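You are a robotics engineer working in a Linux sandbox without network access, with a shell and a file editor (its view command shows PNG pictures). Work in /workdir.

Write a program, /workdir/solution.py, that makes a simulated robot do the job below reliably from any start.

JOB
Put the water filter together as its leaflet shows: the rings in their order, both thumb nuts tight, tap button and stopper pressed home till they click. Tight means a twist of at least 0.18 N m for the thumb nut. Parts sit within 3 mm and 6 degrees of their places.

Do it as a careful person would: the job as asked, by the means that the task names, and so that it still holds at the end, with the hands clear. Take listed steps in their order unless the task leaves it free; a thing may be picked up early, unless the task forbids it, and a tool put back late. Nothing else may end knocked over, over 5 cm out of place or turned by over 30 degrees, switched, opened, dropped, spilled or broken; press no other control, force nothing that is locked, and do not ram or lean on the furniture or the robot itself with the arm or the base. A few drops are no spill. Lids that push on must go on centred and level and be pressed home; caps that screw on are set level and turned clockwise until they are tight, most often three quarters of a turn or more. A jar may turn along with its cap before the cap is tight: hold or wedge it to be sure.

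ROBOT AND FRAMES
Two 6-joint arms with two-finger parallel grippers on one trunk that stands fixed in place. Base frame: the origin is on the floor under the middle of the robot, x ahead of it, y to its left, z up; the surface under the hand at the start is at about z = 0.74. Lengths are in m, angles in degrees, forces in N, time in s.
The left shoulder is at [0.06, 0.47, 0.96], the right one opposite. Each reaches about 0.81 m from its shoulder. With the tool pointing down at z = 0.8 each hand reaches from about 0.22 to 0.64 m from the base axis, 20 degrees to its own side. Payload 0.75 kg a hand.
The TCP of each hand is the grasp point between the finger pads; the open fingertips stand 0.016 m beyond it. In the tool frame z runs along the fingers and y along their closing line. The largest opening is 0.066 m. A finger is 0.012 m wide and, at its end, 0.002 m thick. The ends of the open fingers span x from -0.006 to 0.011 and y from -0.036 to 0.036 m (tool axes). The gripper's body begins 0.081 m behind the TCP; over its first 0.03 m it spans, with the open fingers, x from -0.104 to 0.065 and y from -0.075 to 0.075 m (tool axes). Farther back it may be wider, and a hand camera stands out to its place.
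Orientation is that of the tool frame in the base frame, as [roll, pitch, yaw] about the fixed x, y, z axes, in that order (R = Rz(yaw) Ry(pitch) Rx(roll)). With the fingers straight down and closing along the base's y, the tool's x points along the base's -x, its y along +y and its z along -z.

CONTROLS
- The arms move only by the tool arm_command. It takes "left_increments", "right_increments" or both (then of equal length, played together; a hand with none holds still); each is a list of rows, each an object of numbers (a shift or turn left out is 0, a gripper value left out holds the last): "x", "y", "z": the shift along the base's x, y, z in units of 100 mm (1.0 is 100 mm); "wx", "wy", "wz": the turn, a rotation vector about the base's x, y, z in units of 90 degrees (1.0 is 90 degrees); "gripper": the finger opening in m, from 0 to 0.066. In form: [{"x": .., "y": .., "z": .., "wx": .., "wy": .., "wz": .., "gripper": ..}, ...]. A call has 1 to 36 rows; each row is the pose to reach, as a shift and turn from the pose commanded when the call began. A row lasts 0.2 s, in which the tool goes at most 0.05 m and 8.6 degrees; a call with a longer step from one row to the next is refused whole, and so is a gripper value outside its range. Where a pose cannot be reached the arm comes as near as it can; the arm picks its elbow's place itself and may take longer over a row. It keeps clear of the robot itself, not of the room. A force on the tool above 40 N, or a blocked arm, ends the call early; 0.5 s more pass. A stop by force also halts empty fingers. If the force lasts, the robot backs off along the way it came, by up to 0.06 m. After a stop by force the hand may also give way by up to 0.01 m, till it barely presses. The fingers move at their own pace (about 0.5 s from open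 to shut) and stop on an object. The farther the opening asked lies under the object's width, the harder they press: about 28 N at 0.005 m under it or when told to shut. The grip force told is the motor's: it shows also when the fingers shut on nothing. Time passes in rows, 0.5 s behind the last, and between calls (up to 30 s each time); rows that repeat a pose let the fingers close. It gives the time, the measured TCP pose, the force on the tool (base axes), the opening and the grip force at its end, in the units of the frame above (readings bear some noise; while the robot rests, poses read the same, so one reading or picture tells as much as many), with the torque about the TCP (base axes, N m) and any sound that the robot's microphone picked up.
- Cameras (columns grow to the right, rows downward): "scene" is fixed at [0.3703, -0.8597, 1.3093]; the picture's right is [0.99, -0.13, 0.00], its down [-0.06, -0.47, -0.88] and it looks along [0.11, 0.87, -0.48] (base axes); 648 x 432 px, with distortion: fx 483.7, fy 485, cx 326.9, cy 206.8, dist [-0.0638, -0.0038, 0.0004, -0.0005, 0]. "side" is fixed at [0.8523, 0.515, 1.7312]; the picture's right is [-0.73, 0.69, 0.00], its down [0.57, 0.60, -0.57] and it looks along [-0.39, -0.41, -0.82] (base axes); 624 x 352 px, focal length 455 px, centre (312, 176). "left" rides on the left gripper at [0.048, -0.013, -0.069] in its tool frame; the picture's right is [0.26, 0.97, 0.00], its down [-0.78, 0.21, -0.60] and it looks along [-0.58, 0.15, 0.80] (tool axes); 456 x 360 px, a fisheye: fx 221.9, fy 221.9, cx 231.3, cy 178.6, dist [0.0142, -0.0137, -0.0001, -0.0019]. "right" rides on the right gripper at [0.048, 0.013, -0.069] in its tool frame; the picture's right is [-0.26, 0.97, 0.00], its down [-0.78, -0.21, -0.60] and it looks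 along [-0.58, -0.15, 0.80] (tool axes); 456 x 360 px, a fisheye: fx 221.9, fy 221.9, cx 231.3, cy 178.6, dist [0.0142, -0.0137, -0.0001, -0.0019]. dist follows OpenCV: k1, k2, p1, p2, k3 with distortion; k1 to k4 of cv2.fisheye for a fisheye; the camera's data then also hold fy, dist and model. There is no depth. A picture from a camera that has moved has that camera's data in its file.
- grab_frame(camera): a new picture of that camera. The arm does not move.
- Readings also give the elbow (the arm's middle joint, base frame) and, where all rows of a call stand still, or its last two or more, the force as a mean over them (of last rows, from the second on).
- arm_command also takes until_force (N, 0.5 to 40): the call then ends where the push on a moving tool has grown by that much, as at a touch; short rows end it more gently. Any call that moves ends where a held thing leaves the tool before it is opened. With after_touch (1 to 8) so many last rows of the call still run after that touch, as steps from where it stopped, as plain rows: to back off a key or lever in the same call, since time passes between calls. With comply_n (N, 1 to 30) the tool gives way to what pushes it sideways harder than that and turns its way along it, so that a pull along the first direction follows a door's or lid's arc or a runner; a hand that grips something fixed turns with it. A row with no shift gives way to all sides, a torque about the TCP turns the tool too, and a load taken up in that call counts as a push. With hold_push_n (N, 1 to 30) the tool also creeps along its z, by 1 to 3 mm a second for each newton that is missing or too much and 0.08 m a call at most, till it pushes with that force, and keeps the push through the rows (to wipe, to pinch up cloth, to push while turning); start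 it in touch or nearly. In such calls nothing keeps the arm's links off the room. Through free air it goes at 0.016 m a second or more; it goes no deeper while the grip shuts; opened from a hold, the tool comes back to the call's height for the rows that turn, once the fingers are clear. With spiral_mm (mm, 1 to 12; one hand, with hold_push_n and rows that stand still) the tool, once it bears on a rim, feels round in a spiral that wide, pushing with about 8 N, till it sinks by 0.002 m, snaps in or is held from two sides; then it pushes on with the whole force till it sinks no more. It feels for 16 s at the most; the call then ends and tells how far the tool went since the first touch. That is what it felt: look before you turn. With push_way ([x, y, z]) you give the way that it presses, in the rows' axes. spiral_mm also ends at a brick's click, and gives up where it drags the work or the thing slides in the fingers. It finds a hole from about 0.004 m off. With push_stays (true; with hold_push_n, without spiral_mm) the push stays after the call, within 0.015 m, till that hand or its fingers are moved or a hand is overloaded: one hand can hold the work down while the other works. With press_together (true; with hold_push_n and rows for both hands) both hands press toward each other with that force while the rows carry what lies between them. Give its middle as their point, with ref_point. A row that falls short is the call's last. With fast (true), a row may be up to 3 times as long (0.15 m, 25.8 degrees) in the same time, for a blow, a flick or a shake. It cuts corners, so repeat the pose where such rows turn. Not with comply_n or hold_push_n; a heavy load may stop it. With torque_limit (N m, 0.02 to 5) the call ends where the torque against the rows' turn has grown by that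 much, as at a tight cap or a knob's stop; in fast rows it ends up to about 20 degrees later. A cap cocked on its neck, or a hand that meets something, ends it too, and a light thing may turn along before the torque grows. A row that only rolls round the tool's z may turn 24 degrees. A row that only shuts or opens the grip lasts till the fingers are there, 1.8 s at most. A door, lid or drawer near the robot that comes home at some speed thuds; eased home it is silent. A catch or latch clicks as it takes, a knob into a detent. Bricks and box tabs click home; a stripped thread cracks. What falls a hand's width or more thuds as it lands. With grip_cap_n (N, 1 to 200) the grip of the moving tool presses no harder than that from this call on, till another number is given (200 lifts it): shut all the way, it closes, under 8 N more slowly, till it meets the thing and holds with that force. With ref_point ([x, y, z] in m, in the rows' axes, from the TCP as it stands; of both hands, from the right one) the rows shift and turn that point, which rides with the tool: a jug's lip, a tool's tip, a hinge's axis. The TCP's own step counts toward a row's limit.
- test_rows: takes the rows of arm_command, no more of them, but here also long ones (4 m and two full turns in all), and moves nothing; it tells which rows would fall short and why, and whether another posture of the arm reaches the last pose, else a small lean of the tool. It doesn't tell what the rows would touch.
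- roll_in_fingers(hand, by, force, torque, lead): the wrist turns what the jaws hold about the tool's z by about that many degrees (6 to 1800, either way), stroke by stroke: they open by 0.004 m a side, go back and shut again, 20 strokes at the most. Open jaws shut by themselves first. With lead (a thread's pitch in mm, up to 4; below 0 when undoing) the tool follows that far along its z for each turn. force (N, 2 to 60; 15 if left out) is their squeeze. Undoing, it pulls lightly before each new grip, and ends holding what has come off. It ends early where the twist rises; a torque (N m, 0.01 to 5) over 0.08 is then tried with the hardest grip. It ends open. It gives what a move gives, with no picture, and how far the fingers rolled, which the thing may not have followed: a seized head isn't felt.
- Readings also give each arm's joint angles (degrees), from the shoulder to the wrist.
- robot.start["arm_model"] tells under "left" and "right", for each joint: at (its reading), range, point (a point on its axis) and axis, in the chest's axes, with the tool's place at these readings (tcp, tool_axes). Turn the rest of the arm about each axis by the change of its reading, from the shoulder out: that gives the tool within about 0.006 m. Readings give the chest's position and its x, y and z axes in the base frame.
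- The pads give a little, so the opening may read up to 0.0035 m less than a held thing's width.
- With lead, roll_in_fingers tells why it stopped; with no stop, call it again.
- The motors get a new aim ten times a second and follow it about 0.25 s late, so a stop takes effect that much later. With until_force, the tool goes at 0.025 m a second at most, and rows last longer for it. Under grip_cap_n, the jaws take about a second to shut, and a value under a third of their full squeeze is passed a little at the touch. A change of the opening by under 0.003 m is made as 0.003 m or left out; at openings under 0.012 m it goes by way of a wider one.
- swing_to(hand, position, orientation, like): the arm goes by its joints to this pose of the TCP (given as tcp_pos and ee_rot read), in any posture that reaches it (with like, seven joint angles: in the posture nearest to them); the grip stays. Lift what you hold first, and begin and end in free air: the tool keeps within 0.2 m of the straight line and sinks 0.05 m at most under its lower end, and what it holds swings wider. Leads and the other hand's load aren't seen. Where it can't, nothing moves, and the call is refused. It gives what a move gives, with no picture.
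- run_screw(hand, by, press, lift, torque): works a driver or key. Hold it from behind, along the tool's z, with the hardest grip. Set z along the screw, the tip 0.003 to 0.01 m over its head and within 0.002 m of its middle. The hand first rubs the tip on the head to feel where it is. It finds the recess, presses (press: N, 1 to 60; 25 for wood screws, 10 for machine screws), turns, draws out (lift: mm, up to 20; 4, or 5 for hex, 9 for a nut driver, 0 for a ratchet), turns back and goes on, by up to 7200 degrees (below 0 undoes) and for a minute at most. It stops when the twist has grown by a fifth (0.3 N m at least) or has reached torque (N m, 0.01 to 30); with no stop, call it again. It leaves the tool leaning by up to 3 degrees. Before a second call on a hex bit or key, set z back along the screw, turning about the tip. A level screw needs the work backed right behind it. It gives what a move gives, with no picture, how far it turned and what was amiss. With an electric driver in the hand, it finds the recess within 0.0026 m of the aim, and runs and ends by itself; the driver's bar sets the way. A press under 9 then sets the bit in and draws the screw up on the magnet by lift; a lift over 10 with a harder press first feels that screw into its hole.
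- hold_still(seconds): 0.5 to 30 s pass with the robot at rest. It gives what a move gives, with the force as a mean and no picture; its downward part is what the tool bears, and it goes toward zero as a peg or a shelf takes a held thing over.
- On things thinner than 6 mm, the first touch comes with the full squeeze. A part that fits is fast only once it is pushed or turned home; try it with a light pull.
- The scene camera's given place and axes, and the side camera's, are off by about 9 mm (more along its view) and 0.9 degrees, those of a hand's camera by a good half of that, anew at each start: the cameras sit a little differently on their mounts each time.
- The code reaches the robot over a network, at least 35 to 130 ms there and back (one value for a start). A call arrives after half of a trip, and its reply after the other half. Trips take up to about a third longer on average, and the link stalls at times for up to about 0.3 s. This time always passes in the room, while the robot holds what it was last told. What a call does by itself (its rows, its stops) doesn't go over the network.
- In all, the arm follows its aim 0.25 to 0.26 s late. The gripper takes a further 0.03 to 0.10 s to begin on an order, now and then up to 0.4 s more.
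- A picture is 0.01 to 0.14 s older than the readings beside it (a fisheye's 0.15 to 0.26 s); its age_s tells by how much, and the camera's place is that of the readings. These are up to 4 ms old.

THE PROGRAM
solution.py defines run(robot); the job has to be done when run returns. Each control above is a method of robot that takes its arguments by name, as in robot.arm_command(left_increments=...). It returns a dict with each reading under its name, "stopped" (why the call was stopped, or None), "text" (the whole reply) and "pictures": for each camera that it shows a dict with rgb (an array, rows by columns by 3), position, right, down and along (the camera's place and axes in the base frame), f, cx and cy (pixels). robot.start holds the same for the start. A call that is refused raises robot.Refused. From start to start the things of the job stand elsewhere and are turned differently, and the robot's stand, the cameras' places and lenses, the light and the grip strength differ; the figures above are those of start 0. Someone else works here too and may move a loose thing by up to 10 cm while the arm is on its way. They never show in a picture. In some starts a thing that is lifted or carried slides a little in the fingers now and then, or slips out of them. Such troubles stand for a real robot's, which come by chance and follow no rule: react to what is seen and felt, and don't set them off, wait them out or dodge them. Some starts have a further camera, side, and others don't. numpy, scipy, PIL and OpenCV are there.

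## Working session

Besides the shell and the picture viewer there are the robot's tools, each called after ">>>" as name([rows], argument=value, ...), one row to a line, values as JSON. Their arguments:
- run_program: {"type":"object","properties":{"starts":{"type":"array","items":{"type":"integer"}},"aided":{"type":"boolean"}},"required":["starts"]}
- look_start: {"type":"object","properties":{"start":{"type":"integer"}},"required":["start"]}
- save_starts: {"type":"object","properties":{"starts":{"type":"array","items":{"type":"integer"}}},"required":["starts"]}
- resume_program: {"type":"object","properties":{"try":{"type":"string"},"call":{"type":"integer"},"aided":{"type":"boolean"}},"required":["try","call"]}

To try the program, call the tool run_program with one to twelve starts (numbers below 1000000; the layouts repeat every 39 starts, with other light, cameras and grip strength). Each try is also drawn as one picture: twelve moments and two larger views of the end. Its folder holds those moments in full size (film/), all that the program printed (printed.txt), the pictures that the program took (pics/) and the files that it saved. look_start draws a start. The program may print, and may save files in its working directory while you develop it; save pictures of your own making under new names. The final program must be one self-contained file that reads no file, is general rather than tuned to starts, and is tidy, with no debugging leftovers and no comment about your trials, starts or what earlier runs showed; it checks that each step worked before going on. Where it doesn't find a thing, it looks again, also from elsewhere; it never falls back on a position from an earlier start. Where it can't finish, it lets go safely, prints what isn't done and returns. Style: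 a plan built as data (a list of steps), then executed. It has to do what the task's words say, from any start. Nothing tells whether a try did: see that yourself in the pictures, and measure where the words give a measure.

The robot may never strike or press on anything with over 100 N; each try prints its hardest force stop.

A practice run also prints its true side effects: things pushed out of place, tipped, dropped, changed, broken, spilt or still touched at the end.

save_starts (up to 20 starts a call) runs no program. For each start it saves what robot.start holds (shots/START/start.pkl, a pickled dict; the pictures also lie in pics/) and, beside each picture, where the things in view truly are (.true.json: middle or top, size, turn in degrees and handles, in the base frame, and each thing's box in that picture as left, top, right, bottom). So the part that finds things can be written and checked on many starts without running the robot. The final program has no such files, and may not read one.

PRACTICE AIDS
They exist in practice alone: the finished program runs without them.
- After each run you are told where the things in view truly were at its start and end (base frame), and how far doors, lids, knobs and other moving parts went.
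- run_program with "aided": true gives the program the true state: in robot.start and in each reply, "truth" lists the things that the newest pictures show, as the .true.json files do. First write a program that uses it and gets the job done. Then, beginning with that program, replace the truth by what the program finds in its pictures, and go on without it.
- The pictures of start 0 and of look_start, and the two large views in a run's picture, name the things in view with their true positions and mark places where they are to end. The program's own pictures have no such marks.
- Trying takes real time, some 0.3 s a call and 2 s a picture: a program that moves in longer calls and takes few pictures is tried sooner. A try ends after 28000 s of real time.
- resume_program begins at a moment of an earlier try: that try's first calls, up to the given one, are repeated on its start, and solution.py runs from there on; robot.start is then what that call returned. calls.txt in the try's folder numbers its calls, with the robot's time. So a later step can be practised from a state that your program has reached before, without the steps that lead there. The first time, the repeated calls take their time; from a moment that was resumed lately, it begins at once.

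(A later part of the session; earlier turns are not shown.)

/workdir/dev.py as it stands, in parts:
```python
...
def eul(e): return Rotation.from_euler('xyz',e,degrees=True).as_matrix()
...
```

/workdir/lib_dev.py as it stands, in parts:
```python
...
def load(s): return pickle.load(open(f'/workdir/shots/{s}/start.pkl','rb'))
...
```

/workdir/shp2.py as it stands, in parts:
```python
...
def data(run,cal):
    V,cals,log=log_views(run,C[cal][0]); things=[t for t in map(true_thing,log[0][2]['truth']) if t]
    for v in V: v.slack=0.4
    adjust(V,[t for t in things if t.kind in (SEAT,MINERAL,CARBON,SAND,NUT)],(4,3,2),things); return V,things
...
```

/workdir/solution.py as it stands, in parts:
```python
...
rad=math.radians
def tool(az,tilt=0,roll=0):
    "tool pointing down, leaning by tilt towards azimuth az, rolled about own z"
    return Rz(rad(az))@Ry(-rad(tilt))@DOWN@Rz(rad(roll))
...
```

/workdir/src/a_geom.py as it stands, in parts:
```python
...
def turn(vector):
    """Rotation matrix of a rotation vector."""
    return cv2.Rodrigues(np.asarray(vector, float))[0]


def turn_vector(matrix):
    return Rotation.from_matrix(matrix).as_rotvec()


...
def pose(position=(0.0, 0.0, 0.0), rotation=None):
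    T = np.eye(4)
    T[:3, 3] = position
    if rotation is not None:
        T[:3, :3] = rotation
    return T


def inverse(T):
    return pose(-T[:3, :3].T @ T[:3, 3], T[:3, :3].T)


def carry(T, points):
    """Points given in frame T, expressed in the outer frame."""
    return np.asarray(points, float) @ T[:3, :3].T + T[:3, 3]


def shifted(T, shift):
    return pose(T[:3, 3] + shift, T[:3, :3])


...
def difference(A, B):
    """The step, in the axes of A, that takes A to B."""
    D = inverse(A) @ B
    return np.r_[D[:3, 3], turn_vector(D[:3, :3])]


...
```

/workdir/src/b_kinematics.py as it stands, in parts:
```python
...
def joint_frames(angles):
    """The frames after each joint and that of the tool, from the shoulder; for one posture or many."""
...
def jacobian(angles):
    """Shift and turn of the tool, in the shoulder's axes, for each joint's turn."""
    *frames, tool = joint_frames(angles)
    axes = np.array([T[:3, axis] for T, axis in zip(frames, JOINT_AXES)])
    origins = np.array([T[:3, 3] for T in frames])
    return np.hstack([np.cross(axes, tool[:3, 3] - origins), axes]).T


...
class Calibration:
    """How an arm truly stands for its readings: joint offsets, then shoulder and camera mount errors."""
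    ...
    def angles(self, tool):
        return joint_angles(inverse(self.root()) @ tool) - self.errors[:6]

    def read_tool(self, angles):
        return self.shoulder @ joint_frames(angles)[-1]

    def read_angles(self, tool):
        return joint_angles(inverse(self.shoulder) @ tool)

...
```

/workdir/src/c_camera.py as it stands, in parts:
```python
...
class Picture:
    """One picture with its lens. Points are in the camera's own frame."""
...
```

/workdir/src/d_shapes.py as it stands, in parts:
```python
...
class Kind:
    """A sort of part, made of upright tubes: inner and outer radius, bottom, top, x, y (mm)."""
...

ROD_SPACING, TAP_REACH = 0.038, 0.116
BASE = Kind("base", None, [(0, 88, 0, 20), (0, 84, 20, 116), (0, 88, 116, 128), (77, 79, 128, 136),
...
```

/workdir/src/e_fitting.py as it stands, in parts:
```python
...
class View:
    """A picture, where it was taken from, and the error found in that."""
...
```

View /workdir/v/a.png

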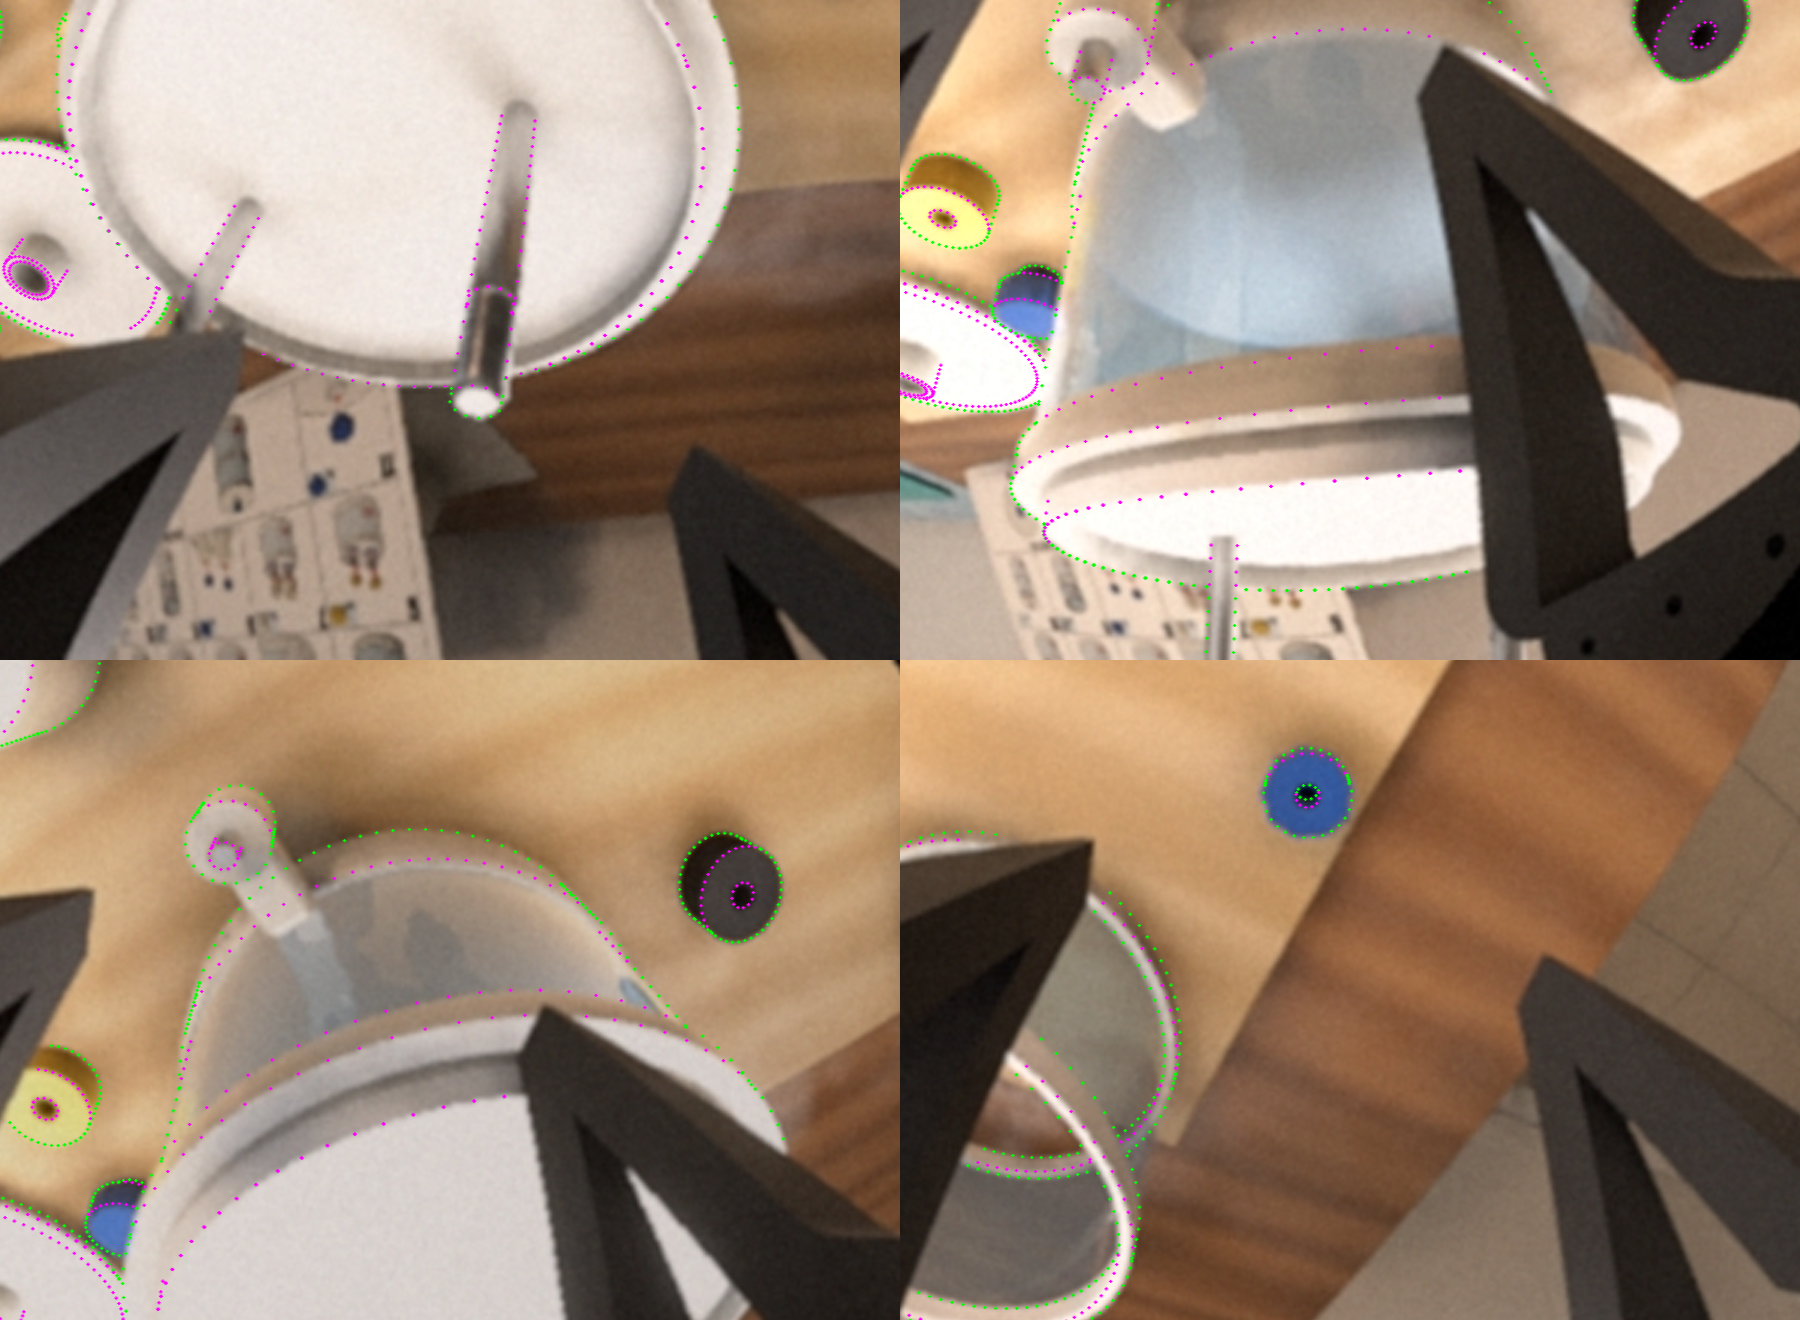

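```bash
cd /workdir && python - <<'EOF'
s=open('src/d_shapes.py').read()
a=s.index("ROD_SPACING"); b=s.index("KINDS =")
s=s[:a]+'''BASE = Kind("base", None, [(0, 87.7, 0, 38), (0, 85, 38, 124.4), (0, 88.1, 124.4, 133.7), (78.3, 78.9, 133.7, 143),
                           (0, 3.8, 133.7, 199, 0, 39), (0, 3.75, 199, 219.2, 0, 39),
                           (0, 3.8, 133.7, 199, 0, -39), (0, 3.75, 199, 219.2, 0, -39),
                           (0, 11, 39, 62.4, 116.1), (0, 3.3, 62.4, 75, 116.1)], count=1)
BUTTON = Kind("tap button", "red", [(0, 13, -8, 8)], count=1)
SEAT = Kind("rubber seat", "blue", [(5.5, 28, -4.5, 4.5)], two_faced=True)
MINERAL = Kind("mineral ring", "pink", [(5.5, 20, -9, 9)], two_faced=True)
CARBON = Kind("carbon ring", "black", [(5.5, 19.8, -9, 9)], two_faced=True)
SAND = Kind("sand ring", "yellow", [(5.5, 20, -9, 9)], two_faced=True)
CANDLE = Kind("ceramic candle", None, [(4, 26.6, -31, 30)])
NUT = Kind("thumb nut", "blue", [(3.9, 14.3, -8, 8)])
TANK = Kind("upper tank", None, [(81.7, 86.4, -52.5, -42), (82, 86.4, 40, 52)], count=1, two_faced=True)
LID = Kind("tank lid", None, [(0, 79, -17, -8), (0, 88.1, -8, -5), (14.3, 18.3, -5, 17)], count=1)
STOPPER = Kind("filler stopper", "blue", [(0, 13, -12.5, -2), (0, 19, -2, 12)], count=1)
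'''+s[b:]
open('src/d_shapes.py','w').write(s)
EOF
cat > stiff1.py <<'EOF'
from dev import *
for run in ('runs/005_start0','runs/005_start24','runs/005_start27'):
  log=pickle.load(open(run+'/log.pkl','rb')); st=log[0][2]
  for h in HANDS:
    c=Calibration([0.06,0.47 if h=='left' else -0.47,0.96],np.eye(4)); cmd=pose(st[h+'_tcp_pos'],eul(st[h+'_ee_rot'])); rows=[]; prev=c.read_angles(cmd)
    for name,k,r in log[1:]:
        if name=='arm_command' and h+'_increments' in k:
            w=k[h+'_increments'][-1]; cmd=pose(cmd[:3,3]+0.1*np.array([w['x'],w['y'],w['z']]),turn(np.pi/2*np.array([w['wx'],w['wy'],w['wz']]))@cmd[:3,:3]); mv=True
        elif name=='hold_still' and mv:
            q=c.read_angles(pose(r[h+'_tcp_pos'],eul(r[h+'_ee_rot']))); tau=-jacobian(q).T@np.r_[r[h+'_mean force'],r[h+'_moment']]
            rows.append((c.read_angles(cmd)-q,tau,q-prev,q,cmd)); prev=q; mv=False
        else: mv=False
    d,tau,dq,q=[np.array([r[i] for r in rows]) for i in range(4)]
    # unknown constant offset of command: shift (3) and turn (3)
    A=[];y=[]
    for i in range(len(d)):
        F=joint_frames(q[i]); Ji=np.linalg.inv(jacobian(q[i])); g=np.array([sum(np.cross(cc-F[j][:3,3],[0,0,-9.81*m])@F[j][:3,JOINT_AXES[j]] for m,cc,kk in [(0.8,(F[1][:3,3]+F[2][:3,3])/2,2),(0.8,(F[2][:3,3]+F[4][:3,3])/2,4),(0.8,carry(F[6],[-0.012,0,-0.11]),6)] if j<kk) for j in range(6)])
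        A.append(np.hstack([np.diag(tau[i]),np.diag(g),np.c_[Ji[:,:3],Ji[:,3:]@rows[i][4][:3,:3]]])); y.append(d[i])
    A=np.vstack(A);y=np.concatenate(y); x=np.linalg.lstsq(A,y,rcond=1e-6)[0]; e=(y-A@x).reshape(-1,6)
    print(run[-7:],h,'K',1/x[:6],'sag deg/Nm',np.degrees(x[6:12]),'res',np.degrees(e.std(0)))
    print('      f',np.median(tau*np.sign(dq),0),'sd',np.std(tau*np.sign(dq),0),'band deg',np.degrees(np.median(tau*np.sign(dq),0)*x[:6]),'off',x[12:15]*1e3,np.degrees(x[15:]))
EOF
python stiff1.py
```

```text
_start0 left K [ 115.06 -211.87  564.18  454.28 2791.36   19.25] sag deg/Nm [ 0.   -0.14 -0.18 -0.68 -0.92 -3.83] res [0.21 0.63 0.71 0.14 0.42 0.2 ]
      f [ 0.21 -0.77  3.28  0.05 -2.    0.09] sd [0.31 1.08 1.55 0.16 2.25 0.05] band deg [ 0.11  0.21  0.33  0.01 -0.04  0.28] off [-1.28 -0.09 -6.53] [-0.8   0.91  0.2 ]
_start0 right K [  194.89  -369.51   625.81    71.47 22205.49    15.67] sag deg/Nm [ 0.   -0.14 -0.11 -0.15 -0.36  0.71] res [0.2  0.55 0.35 0.16 0.25 0.26]
      f [ 0.2  -0.47  2.83  0.03 -0.64  0.09] sd [0.37 0.78 1.68 0.13 2.09 0.05] band deg [ 0.06  0.07  0.26  0.03 -0.    0.34] off [-0.39 -0.46 -8.95] [ 0.93  0.73 -0.04]
start24 left K [   147.94    -92.6     479.49    613.17 -14988.38     17.52] sag deg/Nm [-0.   -0.2  -0.15 -0.74 -0.64 -2.35] res [0.22 0.31 0.26 0.18 0.25 0.24]
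      f [ 0.33 -0.68  3.71 -0.02 -2.08  0.08] sd [0.35 1.   1.78 0.15 2.25 0.04] band deg [ 0.13  0.42  0.44 -0.    0.01  0.26] off [ 0.37 -0.4  -9.11] [-1.23  0.64  0.01]
start24 right K [   155.14   -171.17    510.82    280.51 -11457.32     24.32] sag deg/Nm [ 0.   -0.16 -0.12 -0.39 -0.4  -0.49] res [0.2  0.47 0.4  0.15 0.29 0.2 ]
      f [ 0.23 -0.72  3.65 -0.   -1.71  0.14] sd [0.33 1.02 1.5  0.21 2.47 0.03] band deg [ 0.09  0.24  0.41 -0.    0.01  0.32] off [ 1.01 -0.04 -5.64] [ 0.76  0.74 -0.07]
start27 left K [  104.    -176.54   423.23   347.35 -2950.05    18.26] sag deg/Nm [ 0.   -0.14 -0.14 -0.76 -0.85  3.18] res [0.14 0.38 0.21 0.16 0.18 0.13]
      f [ 0.18 -0.39  2.95 -0.1  -1.64  0.11] sd [0.17 0.92 2.02 0.21 1.89 0.04] band deg [ 0.1   0.13  0.4  -0.02  0.03  0.36] off [-0.02  0.28 -7.01] [-0.95  0.83 -0.02]
start27 right K [  181.31  -226.22   473.37   155.42 -2674.5     21.01] sag deg/Nm [ 0.   -0.12 -0.18 -1.34 -0.54  2.2 ] res [0.2  0.43 0.29 0.17 0.22 0.18]
      f [ 0.22 -0.74  3.52 -0.04 -2.02  0.09] sd [0.43 1.22 2.15 0.16 2.04 0.07] band deg [ 0.07  0.19  0.43 -0.01  0.04  0.25] off [-1.11 -1.44 -9.32] [ 1.05  0.8  -0.1 ]
```

```bash
cd /workdir && sed -e 's/np.diag(tau\[i\])/np.diag(np.tanh(dq[i]\/0.02))/' -e "s/'K',1\/x\[:6\]/'band',np.degrees(x[:6])/" -e "s/^    print('      f.*//" stiff1.py > stiff2.py && python stiff2.py && sed -e "s/r\[h+'_moment'\]\]/0,0,0]/" stiff1.py > stiff3.py && python stiff3.py
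```

```text
_start0 left band [ 0.22  0.62  0.28 -0.03 -0.08  0.31] sag deg/Nm [-0.   -0.15 -0.18 -0.94 -0.98  2.15] res [0.2  0.38 0.71 0.14 0.41 0.19]
_start0 right band [ 0.14  0.44  0.31  0.08 -0.04  0.36] sag deg/Nm [ 0.   -0.14 -0.12 -0.24 -0.54  0.75] res [0.2  0.39 0.34 0.15 0.25 0.28]
start24 left band [0.23 0.53 0.36 0.1  0.03 0.32] sag deg/Nm [ 0.   -0.14 -0.15  0.05 -0.44 -4.32] res [0.2  0.28 0.28 0.17 0.25 0.21]
start24 right band [ 0.21  0.61  0.39 -0.04  0.15  0.33] sag deg/Nm [ 0.   -0.16 -0.14 -0.34  0.31 -0.57] res [0.17 0.25 0.41 0.14 0.27 0.17]
start27 left band [0.21 0.38 0.31 0.08 0.01 0.33] sag deg/Nm [ 0.   -0.14 -0.12 -0.4  -0.86  2.77] res [0.09 0.32 0.31 0.16 0.18 0.2 ]
start27 right band [0.24 0.4  0.31 0.11 0.03 0.27] sag deg/Nm [-0.   -0.12 -0.18 -0.77 -0.54  0.56] res [0.12 0.35 0.34 0.16 0.22 0.21]
_start0 left K [ 1.32e+02 -2.40e+02  5.47e+02  1.62e+03  4.28e+03 -1.14e+17] sag deg/Nm [ 0.   -0.13 -0.19 -0.41 -0.9  -7.72] res [0.22 0.63 0.71 0.15 0.42 0.34]
      f [ 0.2  -0.65  3.4   0.04 -2.05  0.  ] sd [0.34 1.15 1.58 0.13 2.26 0.  ] band deg [ 0.09  0.16  0.36  0.   -0.03 -0.  ] off [-1.35 -0.04 -6.21] [-0.8   0.85  0.2 ]
_start0 right K [ 2.22e+02 -4.20e+02  6.37e+02  1.11e+02  2.08e+04 -2.06e+16] sag deg/Nm [-0.   -0.13 -0.12 -0.14 -0.3   1.36] res [0.2  0.55 0.36 0.18 0.25 0.43]
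      f [ 0.27 -0.55  2.77 -0.05 -0.5   0.  ] sd [0.41 0.82 1.71 0.13 2.11 0.  ] band deg [ 0.07  0.07  0.25 -0.02 -0.   -0.  ] off [-0.55 -0.47 -8.67] [ 0.94  0.69 -0.08]
start24 left K [ 1.65e+02 -1.00e+02  4.76e+02 -2.62e+02 -5.81e+03 -2.22e+16] sag deg/Nm [-0.   -0.2  -0.17 -0.66 -0.48  2.48] res [0.22 0.32 0.26 0.18 0.25 0.37]
      f [ 0.35 -0.69  3.83 -0.07 -2.09 -0.  ] sd [0.39 1.03 1.81 0.13 2.29 0.  ] band deg [0.12 0.4  0.46 0.02 0.02 0.  ] off [ 0.28 -0.46 -9.13] [-1.23  0.6   0.02]
start24 right K [ 1.83e+02 -1.80e+02  5.28e+02  4.06e+02 -8.68e+03  3.33e+15] sag deg/Nm [-0.   -0.16 -0.12 -0.17 -0.24  2.67] res [0.21 0.47 0.39 0.16 0.29 0.36]
      f [ 0.23 -0.76  3.69 -0.05 -1.84  0.  ] sd [0.36 1.06 1.51 0.2  2.51 0.  ] band deg [ 0.07  0.24  0.4  -0.01  0.01  0.  ] off [ 1.11  0.08 -5.75] [ 0.76  0.71 -0.04]
start27 left K [ 1.31e+02 -1.94e+02  4.43e+02  8.73e+02 -2.87e+03 -3.34e+15] sag deg/Nm [-0.   -0.14 -0.13 -0.15 -0.67  5.6 ] res [0.14 0.39 0.22 0.18 0.18 0.34]
      f [ 0.22 -0.45  3.02 -0.08 -1.65  0.  ] sd [0.2  0.97 2.05 0.21 1.91 0.  ] band deg [ 0.1   0.13  0.39 -0.01  0.03 -0.  ] off [ 0.17  0.06 -6.86] [-0.95  0.74  0.05]
start27 right K [ 2.06e+02 -2.48e+02  4.66e+02  6.27e+02 -2.06e+03 -1.28e+17] sag deg/Nm [ 0.   -0.11 -0.19 -1.08 -0.48  0.73] res [0.19 0.43 0.29 0.19 0.23 0.31]
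      f [ 0.33 -0.82  3.62 -0.09 -2.06 -0.  ] sd [0.48 1.29 2.18 0.15 2.06 0.  ] band deg [ 0.09  0.19  0.44 -0.01  0.06  0.  ] off [-1.24 -1.48 -9.15] [ 1.06  0.76 -0.14]
```

```bash
cd /workdir && cat > src/f_arm.py <<'EOF'
# ---------------------------------------------------------------- moving an arm

WIDE_OPEN = 0.066
# The joints are springs with dry friction: turn per torque, and the lead they need before they move.
GIVE = 1 / np.array([130.0, 400.0, 400.0, 80.0, 90.0, 20.0])
STICTION = np.radians([0.22, 0.55, 0.35, 0.07, 0.05, 0.3])
ARM_WEIGHT = np.array([0.0, 12.0, 9.0, 4.0, 4.0, 0.0])


class Trouble(Exception):
    """A step did not work out."""


def straight_path(start, goal, step, turn_step=5.0):
    """Evenly spaced poses on the line from start (left out) to goal."""
    shift, vector = goal[:3, 3] - start[:3, 3], turn_vector(goal[:3, :3] @ start[:3, :3].T)
    count = max(1, math.ceil(norm(shift) / step), math.ceil(deg(norm(vector)) / turn_step))
    return np.array([pose(start[:3, 3] + part * shift, turn(part * vector) @ start[:3, :3])
                     for part in np.arange(1, count + 1) / count])


class Arm:
    """One arm, moved in true poses. It keeps count of how far its command leads each joint."""

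    def __init__(self, robot, name):
        self.robot, self.name = robot, name
        start = robot.start
        shoulder = np.add(start["chest position"], start["arm_model"][name]["point"][1])
        mount = inverse(self.read_pose(start)) @ Picture(start["pictures"][name]).read_pose
        self.calibration = Calibration(shoulder, mount)
        self.lead = np.zeros(6)
        self.note(start)

    def read_pose(self, reply):
        rotation = Rotation.from_euler("xyz", reply[self.name + "_ee_rot"], degrees=True)
        return pose(reply[self.name + "_tcp_pos"], rotation.as_matrix())

    def note(self, reply):
        self.reply = reply
        self.angles = self.calibration.read_angles(self.read_pose(reply))
        self.opening = reply[self.name + "_opening"]
        self.tool = self.calibration.tool(self.angles)

    def sag(self, angles):
        return GIVE * ARM_WEIGHT * jacobian(angles)[2]

    def send(self, aims, grip=None, **options):
        """Plays joint aims (sag left out) as rows; afterwards the lead is what the joints have not followed."""
        start, *rest = (self.calibration.read_tool(aim + self.sag(aim)) for aim in [self.angles + self.lead, *aims])
        rows = []
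        for T in rest:
            values = np.r_[(T[:3, 3] - start[:3, 3]) / 0.1, turn_vector(T[:3, :3] @ start[:3, :3].T) / (math.pi / 2)]
            rows.append(dict(zip(("x", "y", "z", "wx", "wy", "wz"), values.round(6).tolist())))
            if grip is not None:
                rows[-1]["gripper"] = float(np.clip(grip, 0, WIDE_OPEN))
        self.note(self.robot.arm_command(**{self.name + "_increments": rows}, **options))
        self.lead = aims[-1] - self.angles
        return self.reply

    def follow(self, postures, grip=None, rest=2):
        """Goes through the postures in free air, leading each joint by its friction."""
        for first in range(0, len(postures), 32):
            aims, lead, before, last = [], self.lead, self.angles, self.angles
            for posture in postures[first:first + 32]:
                lead = (lead + 12 * (posture - last)).clip(-STICTION, STICTION)
                aims.append(posture + lead)
                last = posture
            self.send(aims + aims[-1:] * rest, grip)
            moved = (abs(self.angles - before) > rad(0.15)) & (abs(lead) == STICTION)
            self.lead = np.where(moved, lead, self.lead.clip(-STICTION, STICTION))

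    def go_straight(self, goal, step=0.02, **options):
        self.follow(self.calibration.angles(straight_path(self.tool, goal, step)), **options)

    def look(self):
        picture = Picture(self.robot.grab_frame(camera=self.name)["pictures"][self.name])
        return View(picture, self.calibration, self.angles, self.opening)


EOF
cat > exp/log.py <<'EOF'
import pickle, time
class Logged:
    def __init__(s,r): s.r=r; s.start=r.start; s.Refused=r.Refused; s.log=[('start',{},dict(r.start))]
    def __getattr__(s,n):
        def f(**k):
            r=getattr(s.r,n)(**k); s.log.append((n,k,dict(r))); return r
        return f
    def done(s): pickle.dump(s.log,open('log.pkl','wb'))
def say(*a): open('out.txt','a').write(' '.join(str(np.round(x,2)) if isinstance(x,(np.ndarray,float)) else str(x) for x in a)+'\n')
np.set_printoptions(suppress=True,linewidth=200)
DOWN=np.diag([-1.,1,-1])
def toolR(az,tilt=0,roll=0): return turn([0,0,rad(az)])@turn([0,-rad(tilt),0])@DOWN@turn([0,0,rad(roll)])
def radial(a,p): s=a.calibration.shoulder[:3,3]; return deg(math.atan2(p[1]-s[1],p[0]-s[0]))
EOF
cat > exp/e6.py <<'EOF'
def run(robot):
    robot=Logged(robot); rng=np.random.default_rng(1); arms={h:Arm(robot,h) for h in HANDS}; data=[]
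    try:
        for h,s in (('left',1),('right',-1)):
            a=arms[h]; a.go_straight(pose([0.3,0.4*s,1.08],toolR(0,10)),0.04)
        for h,s in (('left',1),('right',-1)):
            a=arms[h]
            for r,tilt in ((0.66,45),(0.42,30)):
                az=-25*s; P=a.calibration.shoulder[:3,3]+[r*math.cos(rad(az)),r*math.sin(rad(az)),0.07]; T0=pose(P,toolR(az,tilt))
                a.go_straight(T0,0.04); say(h,r,'arrive',(a.tool[:3,3]-P)*1e3)
                for k in range(6):
                    T=shifted(T0,rng.normal(0,0.003,3)); out=[]
                    for i in range(4):
                        q=a.angles; l=a.lead; a.go_straight(T); data.append((h,q,l,a.calibration.angles(T),a.angles,a.lead)); e=a.tool[:3,3]-T[:3,3]; out.append((toolR(az)@DOWN).T@e*1e3)
                    say(*[np.round(o,1) for o in out],np.degrees(difference(T,a.tool)[3:]))
            a.go_straight(pose([0.3,0.4*s,1.08],toolR(0,10)),0.04)
    finally: robot.done(); pickle.dump(data,open('data.pkl','wb'))
EOF
cat > mk.sh <<'EOF'
#!/bin/bash
cd /workdir; cat src/*.py exp/log.py "$@" > solution.py; python -m py_compile solution.py
EOF
chmod +x mk.sh; ./mk.sh exp/e6.py
```

```text
(no output)
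```

>>> run_program(starts=[0], aided=true)

```text
start 0: the program ran to its end; ended at 139 s after 104 calls; force stops 0; side effects: none; picture: runs/009_start0/film.png
truly, at the start (base frame, m): filter base middle [0.417, 0.096, 0.861], turned -93.0 degrees; rubber seat middle [0.262, 0.379, 0.756], turned 15.0 degrees; mineral ring middle [0.235, 0.287, 0.759], turned 17.0 degrees; upper tank middle [0.547, 0.428, 0.804], turned -121.0 degrees; carbon ring middle [0.443, 0.241, 0.761], turned -71.0 degrees; ceramic candle middle [0.234, 0.073, 0.783], turned 157.0 degrees; rubber seat middle [0.271, -0.223, 0.756], turned -120.0 degrees; mineral ring middle [0.453, -0.323, 0.761], turned -106.0 degrees; carbon ring middle [0.224, -0.136, 0.761], turned 73.0 degrees; sand ring middle [0.356, 0.396, 0.761], turned 104.0 degrees; sand ring middle [0.366, -0.04, 0.761], turned -144.0 degrees; ceramic candle middle [0.301, -0.109, 0.783], turned -176.0 degrees; tank lid middle [0.443, -0.186, 0.769], turned -93.0 degrees; thumb nut middle [0.403, 0.515, 0.76], turned -81.0 degrees; thumb nut middle [0.284, -0.334, 0.76], turned -125.0 degrees; filler stopper middle [0.435, -0.058, 0.764], turned -111.0 degrees
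truly, at the end (base frame, m): filter base middle [0.417, 0.096, 0.861], turned -93.0 degrees; rubber seat middle [0.262, 0.379, 0.756], turned 15.0 degrees; mineral ring middle [0.235, 0.287, 0.759], turned 17.0 degrees; upper tank middle [0.547, 0.428, 0.804], turned -121.0 degrees; carbon ring middle [0.443, 0.241, 0.761], turned -71.0 degrees; ceramic candle middle [0.234, 0.073, 0.783], turned 157.0 degrees; rubber seat middle [0.271, -0.223, 0.756], turned -120.0 degrees; mineral ring middle [0.453, -0.323, 0.761], turned -106.0 degrees; carbon ring middle [0.224, -0.136, 0.761], turned 73.0 degrees; sand ring middle [0.356, 0.396, 0.761], turned 104.0 degrees; sand ring middle [0.366, -0.04, 0.761], turned -144.0 degrees; ceramic candle middle [0.301, -0.109, 0.783], turned -176.0 degrees; tank lid middle [0.443, -0.186, 0.769], turned -93.0 degrees; thumb nut middle [0.403, 0.515, 0.76], turned -81.0 degrees; thumb nut middle [0.284, -0.334, 0.76], turned -125.0 degrees; filler stopper middle [0.435, -0.058, 0.764], turned -111.0 degrees
```

```bash
cd /workdir && cat runs/009*/out.txt
```

```text
left 0.66 arrive [ 3.24  0.43 -3.8 ]
[ 2.1  1.2 -5.7] [-0.9 -1.  -2.4] [-0.5 -0.1  3.7] [-0.3  0.2  4.1] [-0.1  -0.5   0.49]
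[ 1.6  2.8 -4.5] [-0.2  0.7  1.2] [-0.7 -1.2  2.2] [-0.5 -3.1  2.6] [ 0.31 -0.1   0.21]
[-1.2 -0.7 -0.8] [1.1 0.7 0.9] [-0.1  2.8 -5.2] [ 0.3 -0.1  1.1] [-0.27  0.1  -0.07]
[-0.7 -1.   4.2] [-0.1 -0.6  1.4] [ 1.4 -1.1  0.6] [-1.3  0.1 -0.6] [-0.08  0.7  -0.29]
[ 2.4  3.  -5.2] [ 0.4  0.7 -1.8] [-0.1 -1.3  2.1] [-1.1  0.5 -1.5] [ 0.03  0.1  -0.07]
[-0.7 -1.9  7.6] [-0.3 -1.2  1.3] [-0.3  1.3 -1.3] [1.6 2.8 1. ] [-0.26 -0.4   0.14]
left 0.42 arrive [-0.65 -4.8  -0.3 ]
[-1.3 -0.1  1. ] [-0.8 -0.6 -0.9] [0.5 1.7 0.3] [-0.3  0.1  0.1] [ 0.1  -0.    0.17]
[-0.8 -0.7  0.4] [-0.1  0.5 -0.7] [-0.8  0.7  1.1] [0.8 3.3 1.8] [-0.7  -0.4  -0.17]
[ 1.7 -1.1  2.2] [-0.6 -0.6 -0.8] [-0.1 -0.4 -0.6] [-0.5  0.5 -1.4] [ 0.    0.1  -0.17]
[-0.2 -0.2  0. ] [ 0.6  0.7 -0.5] [0.6 1.3 1.7] [-1.5 -1.4 -3. ] [ 0.35  0.1  -0.09]
[ 0.1 -0.7  1.9] [1.3 0.1 1. ] [-0.2 -1.6  0.1] [0.5 1.  0.4] [-0.15 -0.2  -0.09]
[0.4 0.6 0.7] [-0.5  0.  -0.1] [ 0.2  1.  -0.2] [-1.5 -0.7 -1.1] [0.1  0.4  0.35]
right 0.66 arrive [-1.66  1.37 -3.1 ]
[ 1.3  2.7 -3.6] [-0.5  0.4 -0.8] [ 1.6 -0.8  6. ] [-0.4 -0.6 -2. ] [0.14 0.1  0.14]
[-0.2  0.8  1.8] [ 0.  -0.9  1.1] [ 0.  -0.7  0.8] [-0.1 -0.7  0.3] [ 0.2 -0.   0. ]
[ 0.1  0.3 -1.4] [-0.3  0.4 -1.4] [ 0.5 -0.5 -0.3] [1.  0.5 0.8] [-0.18 -0.4  -0.28]
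[-2.2  1.5  0.6] [-0.2 -0.1 -0.6] [-0.1  0.2 -0.3] [ 0.7 -0.1 -0.5] [-0.04 -0.1  -0.14]
[-0.7 -1.9 -1.2] [0.  0.9 0.1] [ 0.2  0.9 -1.1] [-0.5 -0.4 -1.7] [-0.   0.3 -0. ]
[ 0.4 -1.9 -4.4] [-0.2  0.1 -1.9] [-0.2  1.3 -0.5] [-0.1  0.7  0.5] [-0.06  0.1   0.14]
right 0.42 arrive [ 1.45 -2.2  10.5 ]
[-0.2 -0.1 -3. ] [-0.2 -0.5  1. ] [0.6 0.2 1.8] [0.6 1.3 0.2] [-0.25 -0.2   0.09]
[-0.7 -0.9 -1.7] [-0.7  0.7 -0.7] [0.1 0.7 0.7] [0.5 0.6 0.2] [ 0.05 -0.2  -0.09]
[-0.4 -0.7 -2.1] [ 0.6 -0.1  2.7] [ 1.5 -0.1 -1.5] [-0.5 -0.2  1. ] [ 0.1 -0.2  0. ]
[ 0.4 -1.   0.2] [-0.5  0.   0. ] [-0.1  0.5 -0.6] [-0.   0.8 -0.6] [0.05 0.   0.09]
[-2.3  0.2 -1.9] [0.5 0.5 0.2] [0.4 0.2 0.1] [ 0.  -0.5  1.1] [ 0.1  -0.    0.35]
[-0.2 -1.4  0.7] [1.2 0.  1.6] [-0.6 -0.  -0.7] [-2.2  0.1 -3.5] [ 0.15  1.   -0.09]
```

```bash
cd /workdir && cat > an1.py <<'EOF'
from dev import *
D=pickle.load(open('runs/009_start0/data.pkl','rb')); log=pickle.load(open('runs/009_start0/log.pkl','rb'))
for h,q,l,qt,q2,l2 in D[:24]:
    e=qt-q; lead=(l+12*e).clip(-STICTION,STICTION); dc=qt+lead-(q+l)
    print('want',np.degrees(e),'cmd',np.degrees(dc),'got',np.degrees(q2-q))
print(log[10][2]['text'])
EOF
python an1.py
```

```text
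want [ 0.01 -0.84  0.59  0.31  0.15 -0.14] cmd [ 0.19 -1.94  1.29  0.45  0.25 -0.74] got [ 0.   -0.07  0.19  0.84  0.07 -1.1 ]
want [ 0.01 -0.77  0.4  -0.53  0.08  0.95] cmd [ 0.17 -0.77  0.4  -0.67  0.08  1.55] got [ 0.04 -0.47 -0.05 -1.03  1.02  1.68]
want [-0.02 -0.3   0.44  0.5  -0.94 -0.73] cmd [-0.31 -0.3   0.44  0.64 -1.04 -1.33] got [-0.04 -0.71  0.62  0.53 -1.12 -0.97]
want [ 0.01  0.4  -0.18 -0.03  0.17  0.24] cmd [ 0.15  1.5  -0.88 -0.17  0.27  0.84] got [ 0.   -0.02  0.    0.12 -0.09  0.61]
want [-0.19 -0.78  1.83  0.05 -0.54 -0.66] cmd [-0.39 -1.88  2.53  0.19 -0.64 -1.26] got [-0.01 -0.02  1.15  0.31 -0.13 -0.93]
want [-0.19 -0.76  0.68 -0.26 -0.42  0.27] cmd [-0.19 -0.76  0.68 -0.4  -0.42  0.87] got [-0.06 -0.94  0.85 -0.58 -0.61  0.52]
want [-0.13  0.17 -0.17  0.32  0.19 -0.25] cmd [-0.13  1.27 -0.87  0.46  0.29 -0.85] got [-0.33 -0.08 -0.1   0.79  0.28 -1.02]
want [ 0.21  0.26 -0.07 -0.47 -0.08  0.77] cmd [ 0.65  0.26 -0.07 -0.61 -0.18  1.37] got [-0.02  0.06 -0.17 -0.7   0.12  0.98]
want [ 0.23  0.85 -0.97  0.21  0.22 -0.2 ] cmd [ 0.23  0.85 -0.97  0.35  0.32 -0.8 ] got [ 0.07  0.48 -0.14  0.71 -0.34 -0.61]
want [ 0.16  0.37 -0.83 -0.5   0.56  0.4 ] cmd [ 0.16  0.37 -0.83 -0.64  0.56  1.  ] got [ 0.39  0.58 -1.32 -1.28  0.74  0.91]
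want [-0.23 -0.21  0.49  0.78 -0.18 -0.51] cmd [-0.67 -1.31  1.19  0.92 -0.28 -1.11] got [ 0.02 -0.03  1.03  0.78 -0.6  -0.4 ]
want [-0.24 -0.18 -0.54  0.    0.42 -0.1 ] cmd [-0.24 -0.18 -1.24  0.    0.52 -0.1 ] got [-0.36 -0.03 -1.05  0.5   0.89 -0.61]
want [ 0.06  0.64 -0.95 -0.45  0.21  0.43] cmd [ 0.5   1.74 -0.95 -0.59  0.21  1.03] got [ 0.    0.26 -0.95 -0.59  0.29  0.63]
want [ 0.06  0.38  0.    0.14 -0.08 -0.2 ] cmd [ 0.06  0.38  0.04  0.28 -0.18 -0.8 ] got [-0.01  0.28 -0.04  0.26 -0.04 -0.26]
want [ 0.07  0.1   0.04 -0.11 -0.04  0.06] cmd [ 0.07  0.1   0.55 -0.25 -0.04  0.66] got [ 0.05  0.15  0.07 -0.44 -0.63  0.42]
want [ 0.02 -0.06 -0.03  0.32  0.59 -0.36] cmd [ 0.02 -0.73 -0.42  0.46  0.69 -0.96] got [ 0.    0.06 -0.44  0.46  1.58 -0.75]
want [-0.18 -0.78  2.15  0.07 -2.07  0.1 ] cmd [-0.62 -1.1   2.28  0.07 -2.17  0.7 ] got [ 0.02 -0.19  2.15  0.34 -2.77  0.12]
want [-0.21 -0.6  -0.   -0.27  0.7  -0.02] cmd [-0.21 -0.6  -0.05 -0.41  0.8  -0.24] got [-0.15 -0.36 -0.16 -0.22  0.83 -0.08]
want [-0.06 -0.23  0.16 -0.04 -0.13  0.06] cmd [-0.06 -0.23  0.16 -0.04 -0.23  0.24] got [-0.06 -0.4   0.14 -0.53 -0.13  0.55]
want [ 0.01  0.17  0.02  0.48  0.01 -0.49] cmd [ 0.1   1.27  0.02  0.62  0.09 -1.09] got [ 0.08 -0.04  0.61  0.37 -0.27 -0.43]
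want [ 0.18  1.1  -2.24 -0.14  1.04  0.3 ] cmd [ 0.59  1.1  -2.94 -0.28  1.04  0.9 ] got [-0.01  0.51 -2.37 -0.01  1.17  0.21]
want [ 0.19  0.59  0.14 -0.13 -0.13  0.09] cmd [ 0.19  0.59  0.84 -0.13 -0.23  0.09] got [ 0.    0.45  0.19  0.27 -0.14  0.02]
want [ 0.19  0.14 -0.05 -0.4   0.01  0.07] cmd [ 0.19  0.14 -0.63 -0.4   0.1   0.07] got [ 0.37  0.32 -0.29 -0.73  0.47 -0.07]
want [-0.18 -0.18  0.24  0.33 -0.46  0.13] cmd [-0.62 -1.28  0.58  0.47 -0.56  0.13] got [ 0.03 -0.01 -0.04  0.48 -0.74  0.32]
time: 16.8
left_tcp_pos: [0.6531, 0.1929, 1.0336]
left_ee_rot: [-179.9, 45.1, 155.4]
left_force: [-11.4, 5.6, -4.3]
left_mean force: [-8.18, 4.91, -4.14]
left_moment: [-0.08, -0.18, -0.05]
left_opening: 0.066
left_grasp_force: 0.1
left_joint angles: [25.1, 33.0, 0.0, 57.9, -0.4, 44.1, 0.6]
left_elbow: [0.253, 0.3788, 1.179]
right_tcp_pos: [0.2997, -0.3996, 1.0811]
right_ee_rot: [179.7, 10.2, 179.9]
right_force: [3.2, 2.0, 1.5]
right_mean force: [3.33, 2.13, 1.97]
right_moment: [-0.03, -0.02, -0.11]
right_opening: 0.066
right_grasp_force: 0.1
right_joint angles: [18.7, -27.0, 0.0, 112.6, -2.9, 84.8, 18.7]
right_elbow: [-0.019, -0.4969, 1.2539]
left joints allow a turn about the tool's z of: [170.0, -170.0]
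chest position: [-0.0, -0.0001, 0.9601]
chest axes: [[1.0, 0.0, 0.0], [0.0, 1.0, 0.0], [0.0, 0.0, 1.0]]
```

```bash
cd /workdir && cat > exp/e7.py <<'EOF'
def run(robot):
    robot=Logged(robot); arms={h:Arm(robot,h) for h in HANDS}
    try:
        h='left'; a=arms[h]; T0=pose([0.5,0.47,1.04],toolR(0,20)); a.go_straight(T0,0.04); R0=a.tool
        def call(tag,rows,**k):
            rr=[dict(zip(("x","y","z","wx","wy","wz"),[float(v) for v in np.r_[np.array(r[:3])/100,np.array(r[3:])/90]])) for r in rows]
            r=robot.arm_command(left_increments=rr,**k); rep(tag,r)
        def rep(tag,r):
            a.note(r); say(tag,((a.tool[:3,3]-R0[:3,3])*1e3).round(1),np.degrees(turn_vector(a.tool[:3,:3]@R0[:3,:3].T)).round(1),np.degrees(a.angles-a.calibration.angles(R0)),r.get('left_mean force'))
        Z=[0]*6
        for i in range(10): call('A',[[0,0,0,0,2,0],Z,Z,Z])
        for i in range(8): call('A2',[[0,0,0,0,2,0],[0,0,0,0,1,0],[0,0,0,0,.5,0],[0,0,0,0,.25,0],[0,0,0,0,.1,0],Z,Z,Z])
        for i in range(8): s=(-1)**i; call('B',[[0,0,0,0,s,0]]*3)
        for i in range(8): s=(-1)**i; call('C',[[0,0,0,0,s*min(k,10)/10,0] for k in range(1,13)])
        for i in range(8): call('T',[[0,0,10,0,0,0],Z,Z,Z])
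        for i in range(8): s=(-1)**i; call('T2',[[0,0,10*s,0,0,0]]*3)
        for i in range(8):
            r=robot.swing_to(hand=h,position=[0.5,0.47,1.04+0.01*(i%2)],orientation=Rotation.from_matrix(T0[:3,:3]).as_euler('xyz',degrees=True).tolist()); rep('S',r)
        for i in range(8): s=(-1)**i; call('U',[[0,0,5*s,0,s,0]]*3,until_force=39)
    finally: robot.done()
EOF
./mk.sh exp/e7.py
```

```text
(no output)
```

>>> run_program(starts=[0], aided=true)

```text
start 0: the program ran to its end; ended at 107 s after 67 calls; force stops 0; side effects: none; picture: runs/010_start0/film.png
truly, at the start (base frame, m): filter base middle [0.417, 0.096, 0.861], turned -93.0 degrees; rubber seat middle [0.262, 0.379, 0.756], turned 15.0 degrees; mineral ring middle [0.235, 0.287, 0.759], turned 17.0 degrees; upper tank middle [0.547, 0.428, 0.804], turned -121.0 degrees; carbon ring middle [0.443, 0.241, 0.761], turned -71.0 degrees; ceramic candle middle [0.234, 0.073, 0.783], turned 157.0 degrees; rubber seat middle [0.271, -0.223, 0.756], turned -120.0 degrees; mineral ring middle [0.453, -0.323, 0.761], turned -106.0 degrees; carbon ring middle [0.224, -0.136, 0.761], turned 73.0 degrees; sand ring middle [0.356, 0.396, 0.761], turned 104.0 degrees; sand ring middle [0.366, -0.04, 0.761], turned -144.0 degrees; ceramic candle middle [0.301, -0.109, 0.783], turned -176.0 degrees; tank lid middle [0.443, -0.186, 0.769], turned -93.0 degrees; thumb nut middle [0.403, 0.515, 0.76], turned -81.0 degrees; thumb nut middle [0.284, -0.334, 0.76], turned -125.0 degrees; filler stopper middle [0.435, -0.058, 0.764], turned -111.0 degrees
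truly, at the end (base frame, m): filter base middle [0.417, 0.096, 0.861], turned -93.0 degrees; rubber seat middle [0.262, 0.379, 0.756], turned 15.0 degrees; mineral ring middle [0.235, 0.287, 0.759], turned 17.0 degrees; upper tank middle [0.547, 0.428, 0.804], turned -121.0 degrees; carbon ring middle [0.443, 0.241, 0.761], turned -71.0 degrees; ceramic candle middle [0.234, 0.073, 0.783], turned 157.0 degrees; rubber seat middle [0.271, -0.223, 0.756], turned -120.0 degrees; mineral ring middle [0.453, -0.323, 0.761], turned -106.0 degrees; carbon ring middle [0.224, -0.136, 0.761], turned 73.0 degrees; sand ring middle [0.356, 0.396, 0.761], turned 104.0 degrees; sand ring middle [0.366, -0.04, 0.761], turned -144.0 degrees; ceramic candle middle [0.301, -0.109, 0.783], turned -176.0 degrees; tank lid middle [0.443, -0.186, 0.769], turned -93.0 degrees; thumb nut middle [0.403, 0.515, 0.76], turned -81.0 degrees; thumb nut middle [0.284, -0.334, 0.76], turned -125.0 degrees; filler stopper middle [0.435, -0.058, 0.764], turned -111.0 degrees
```

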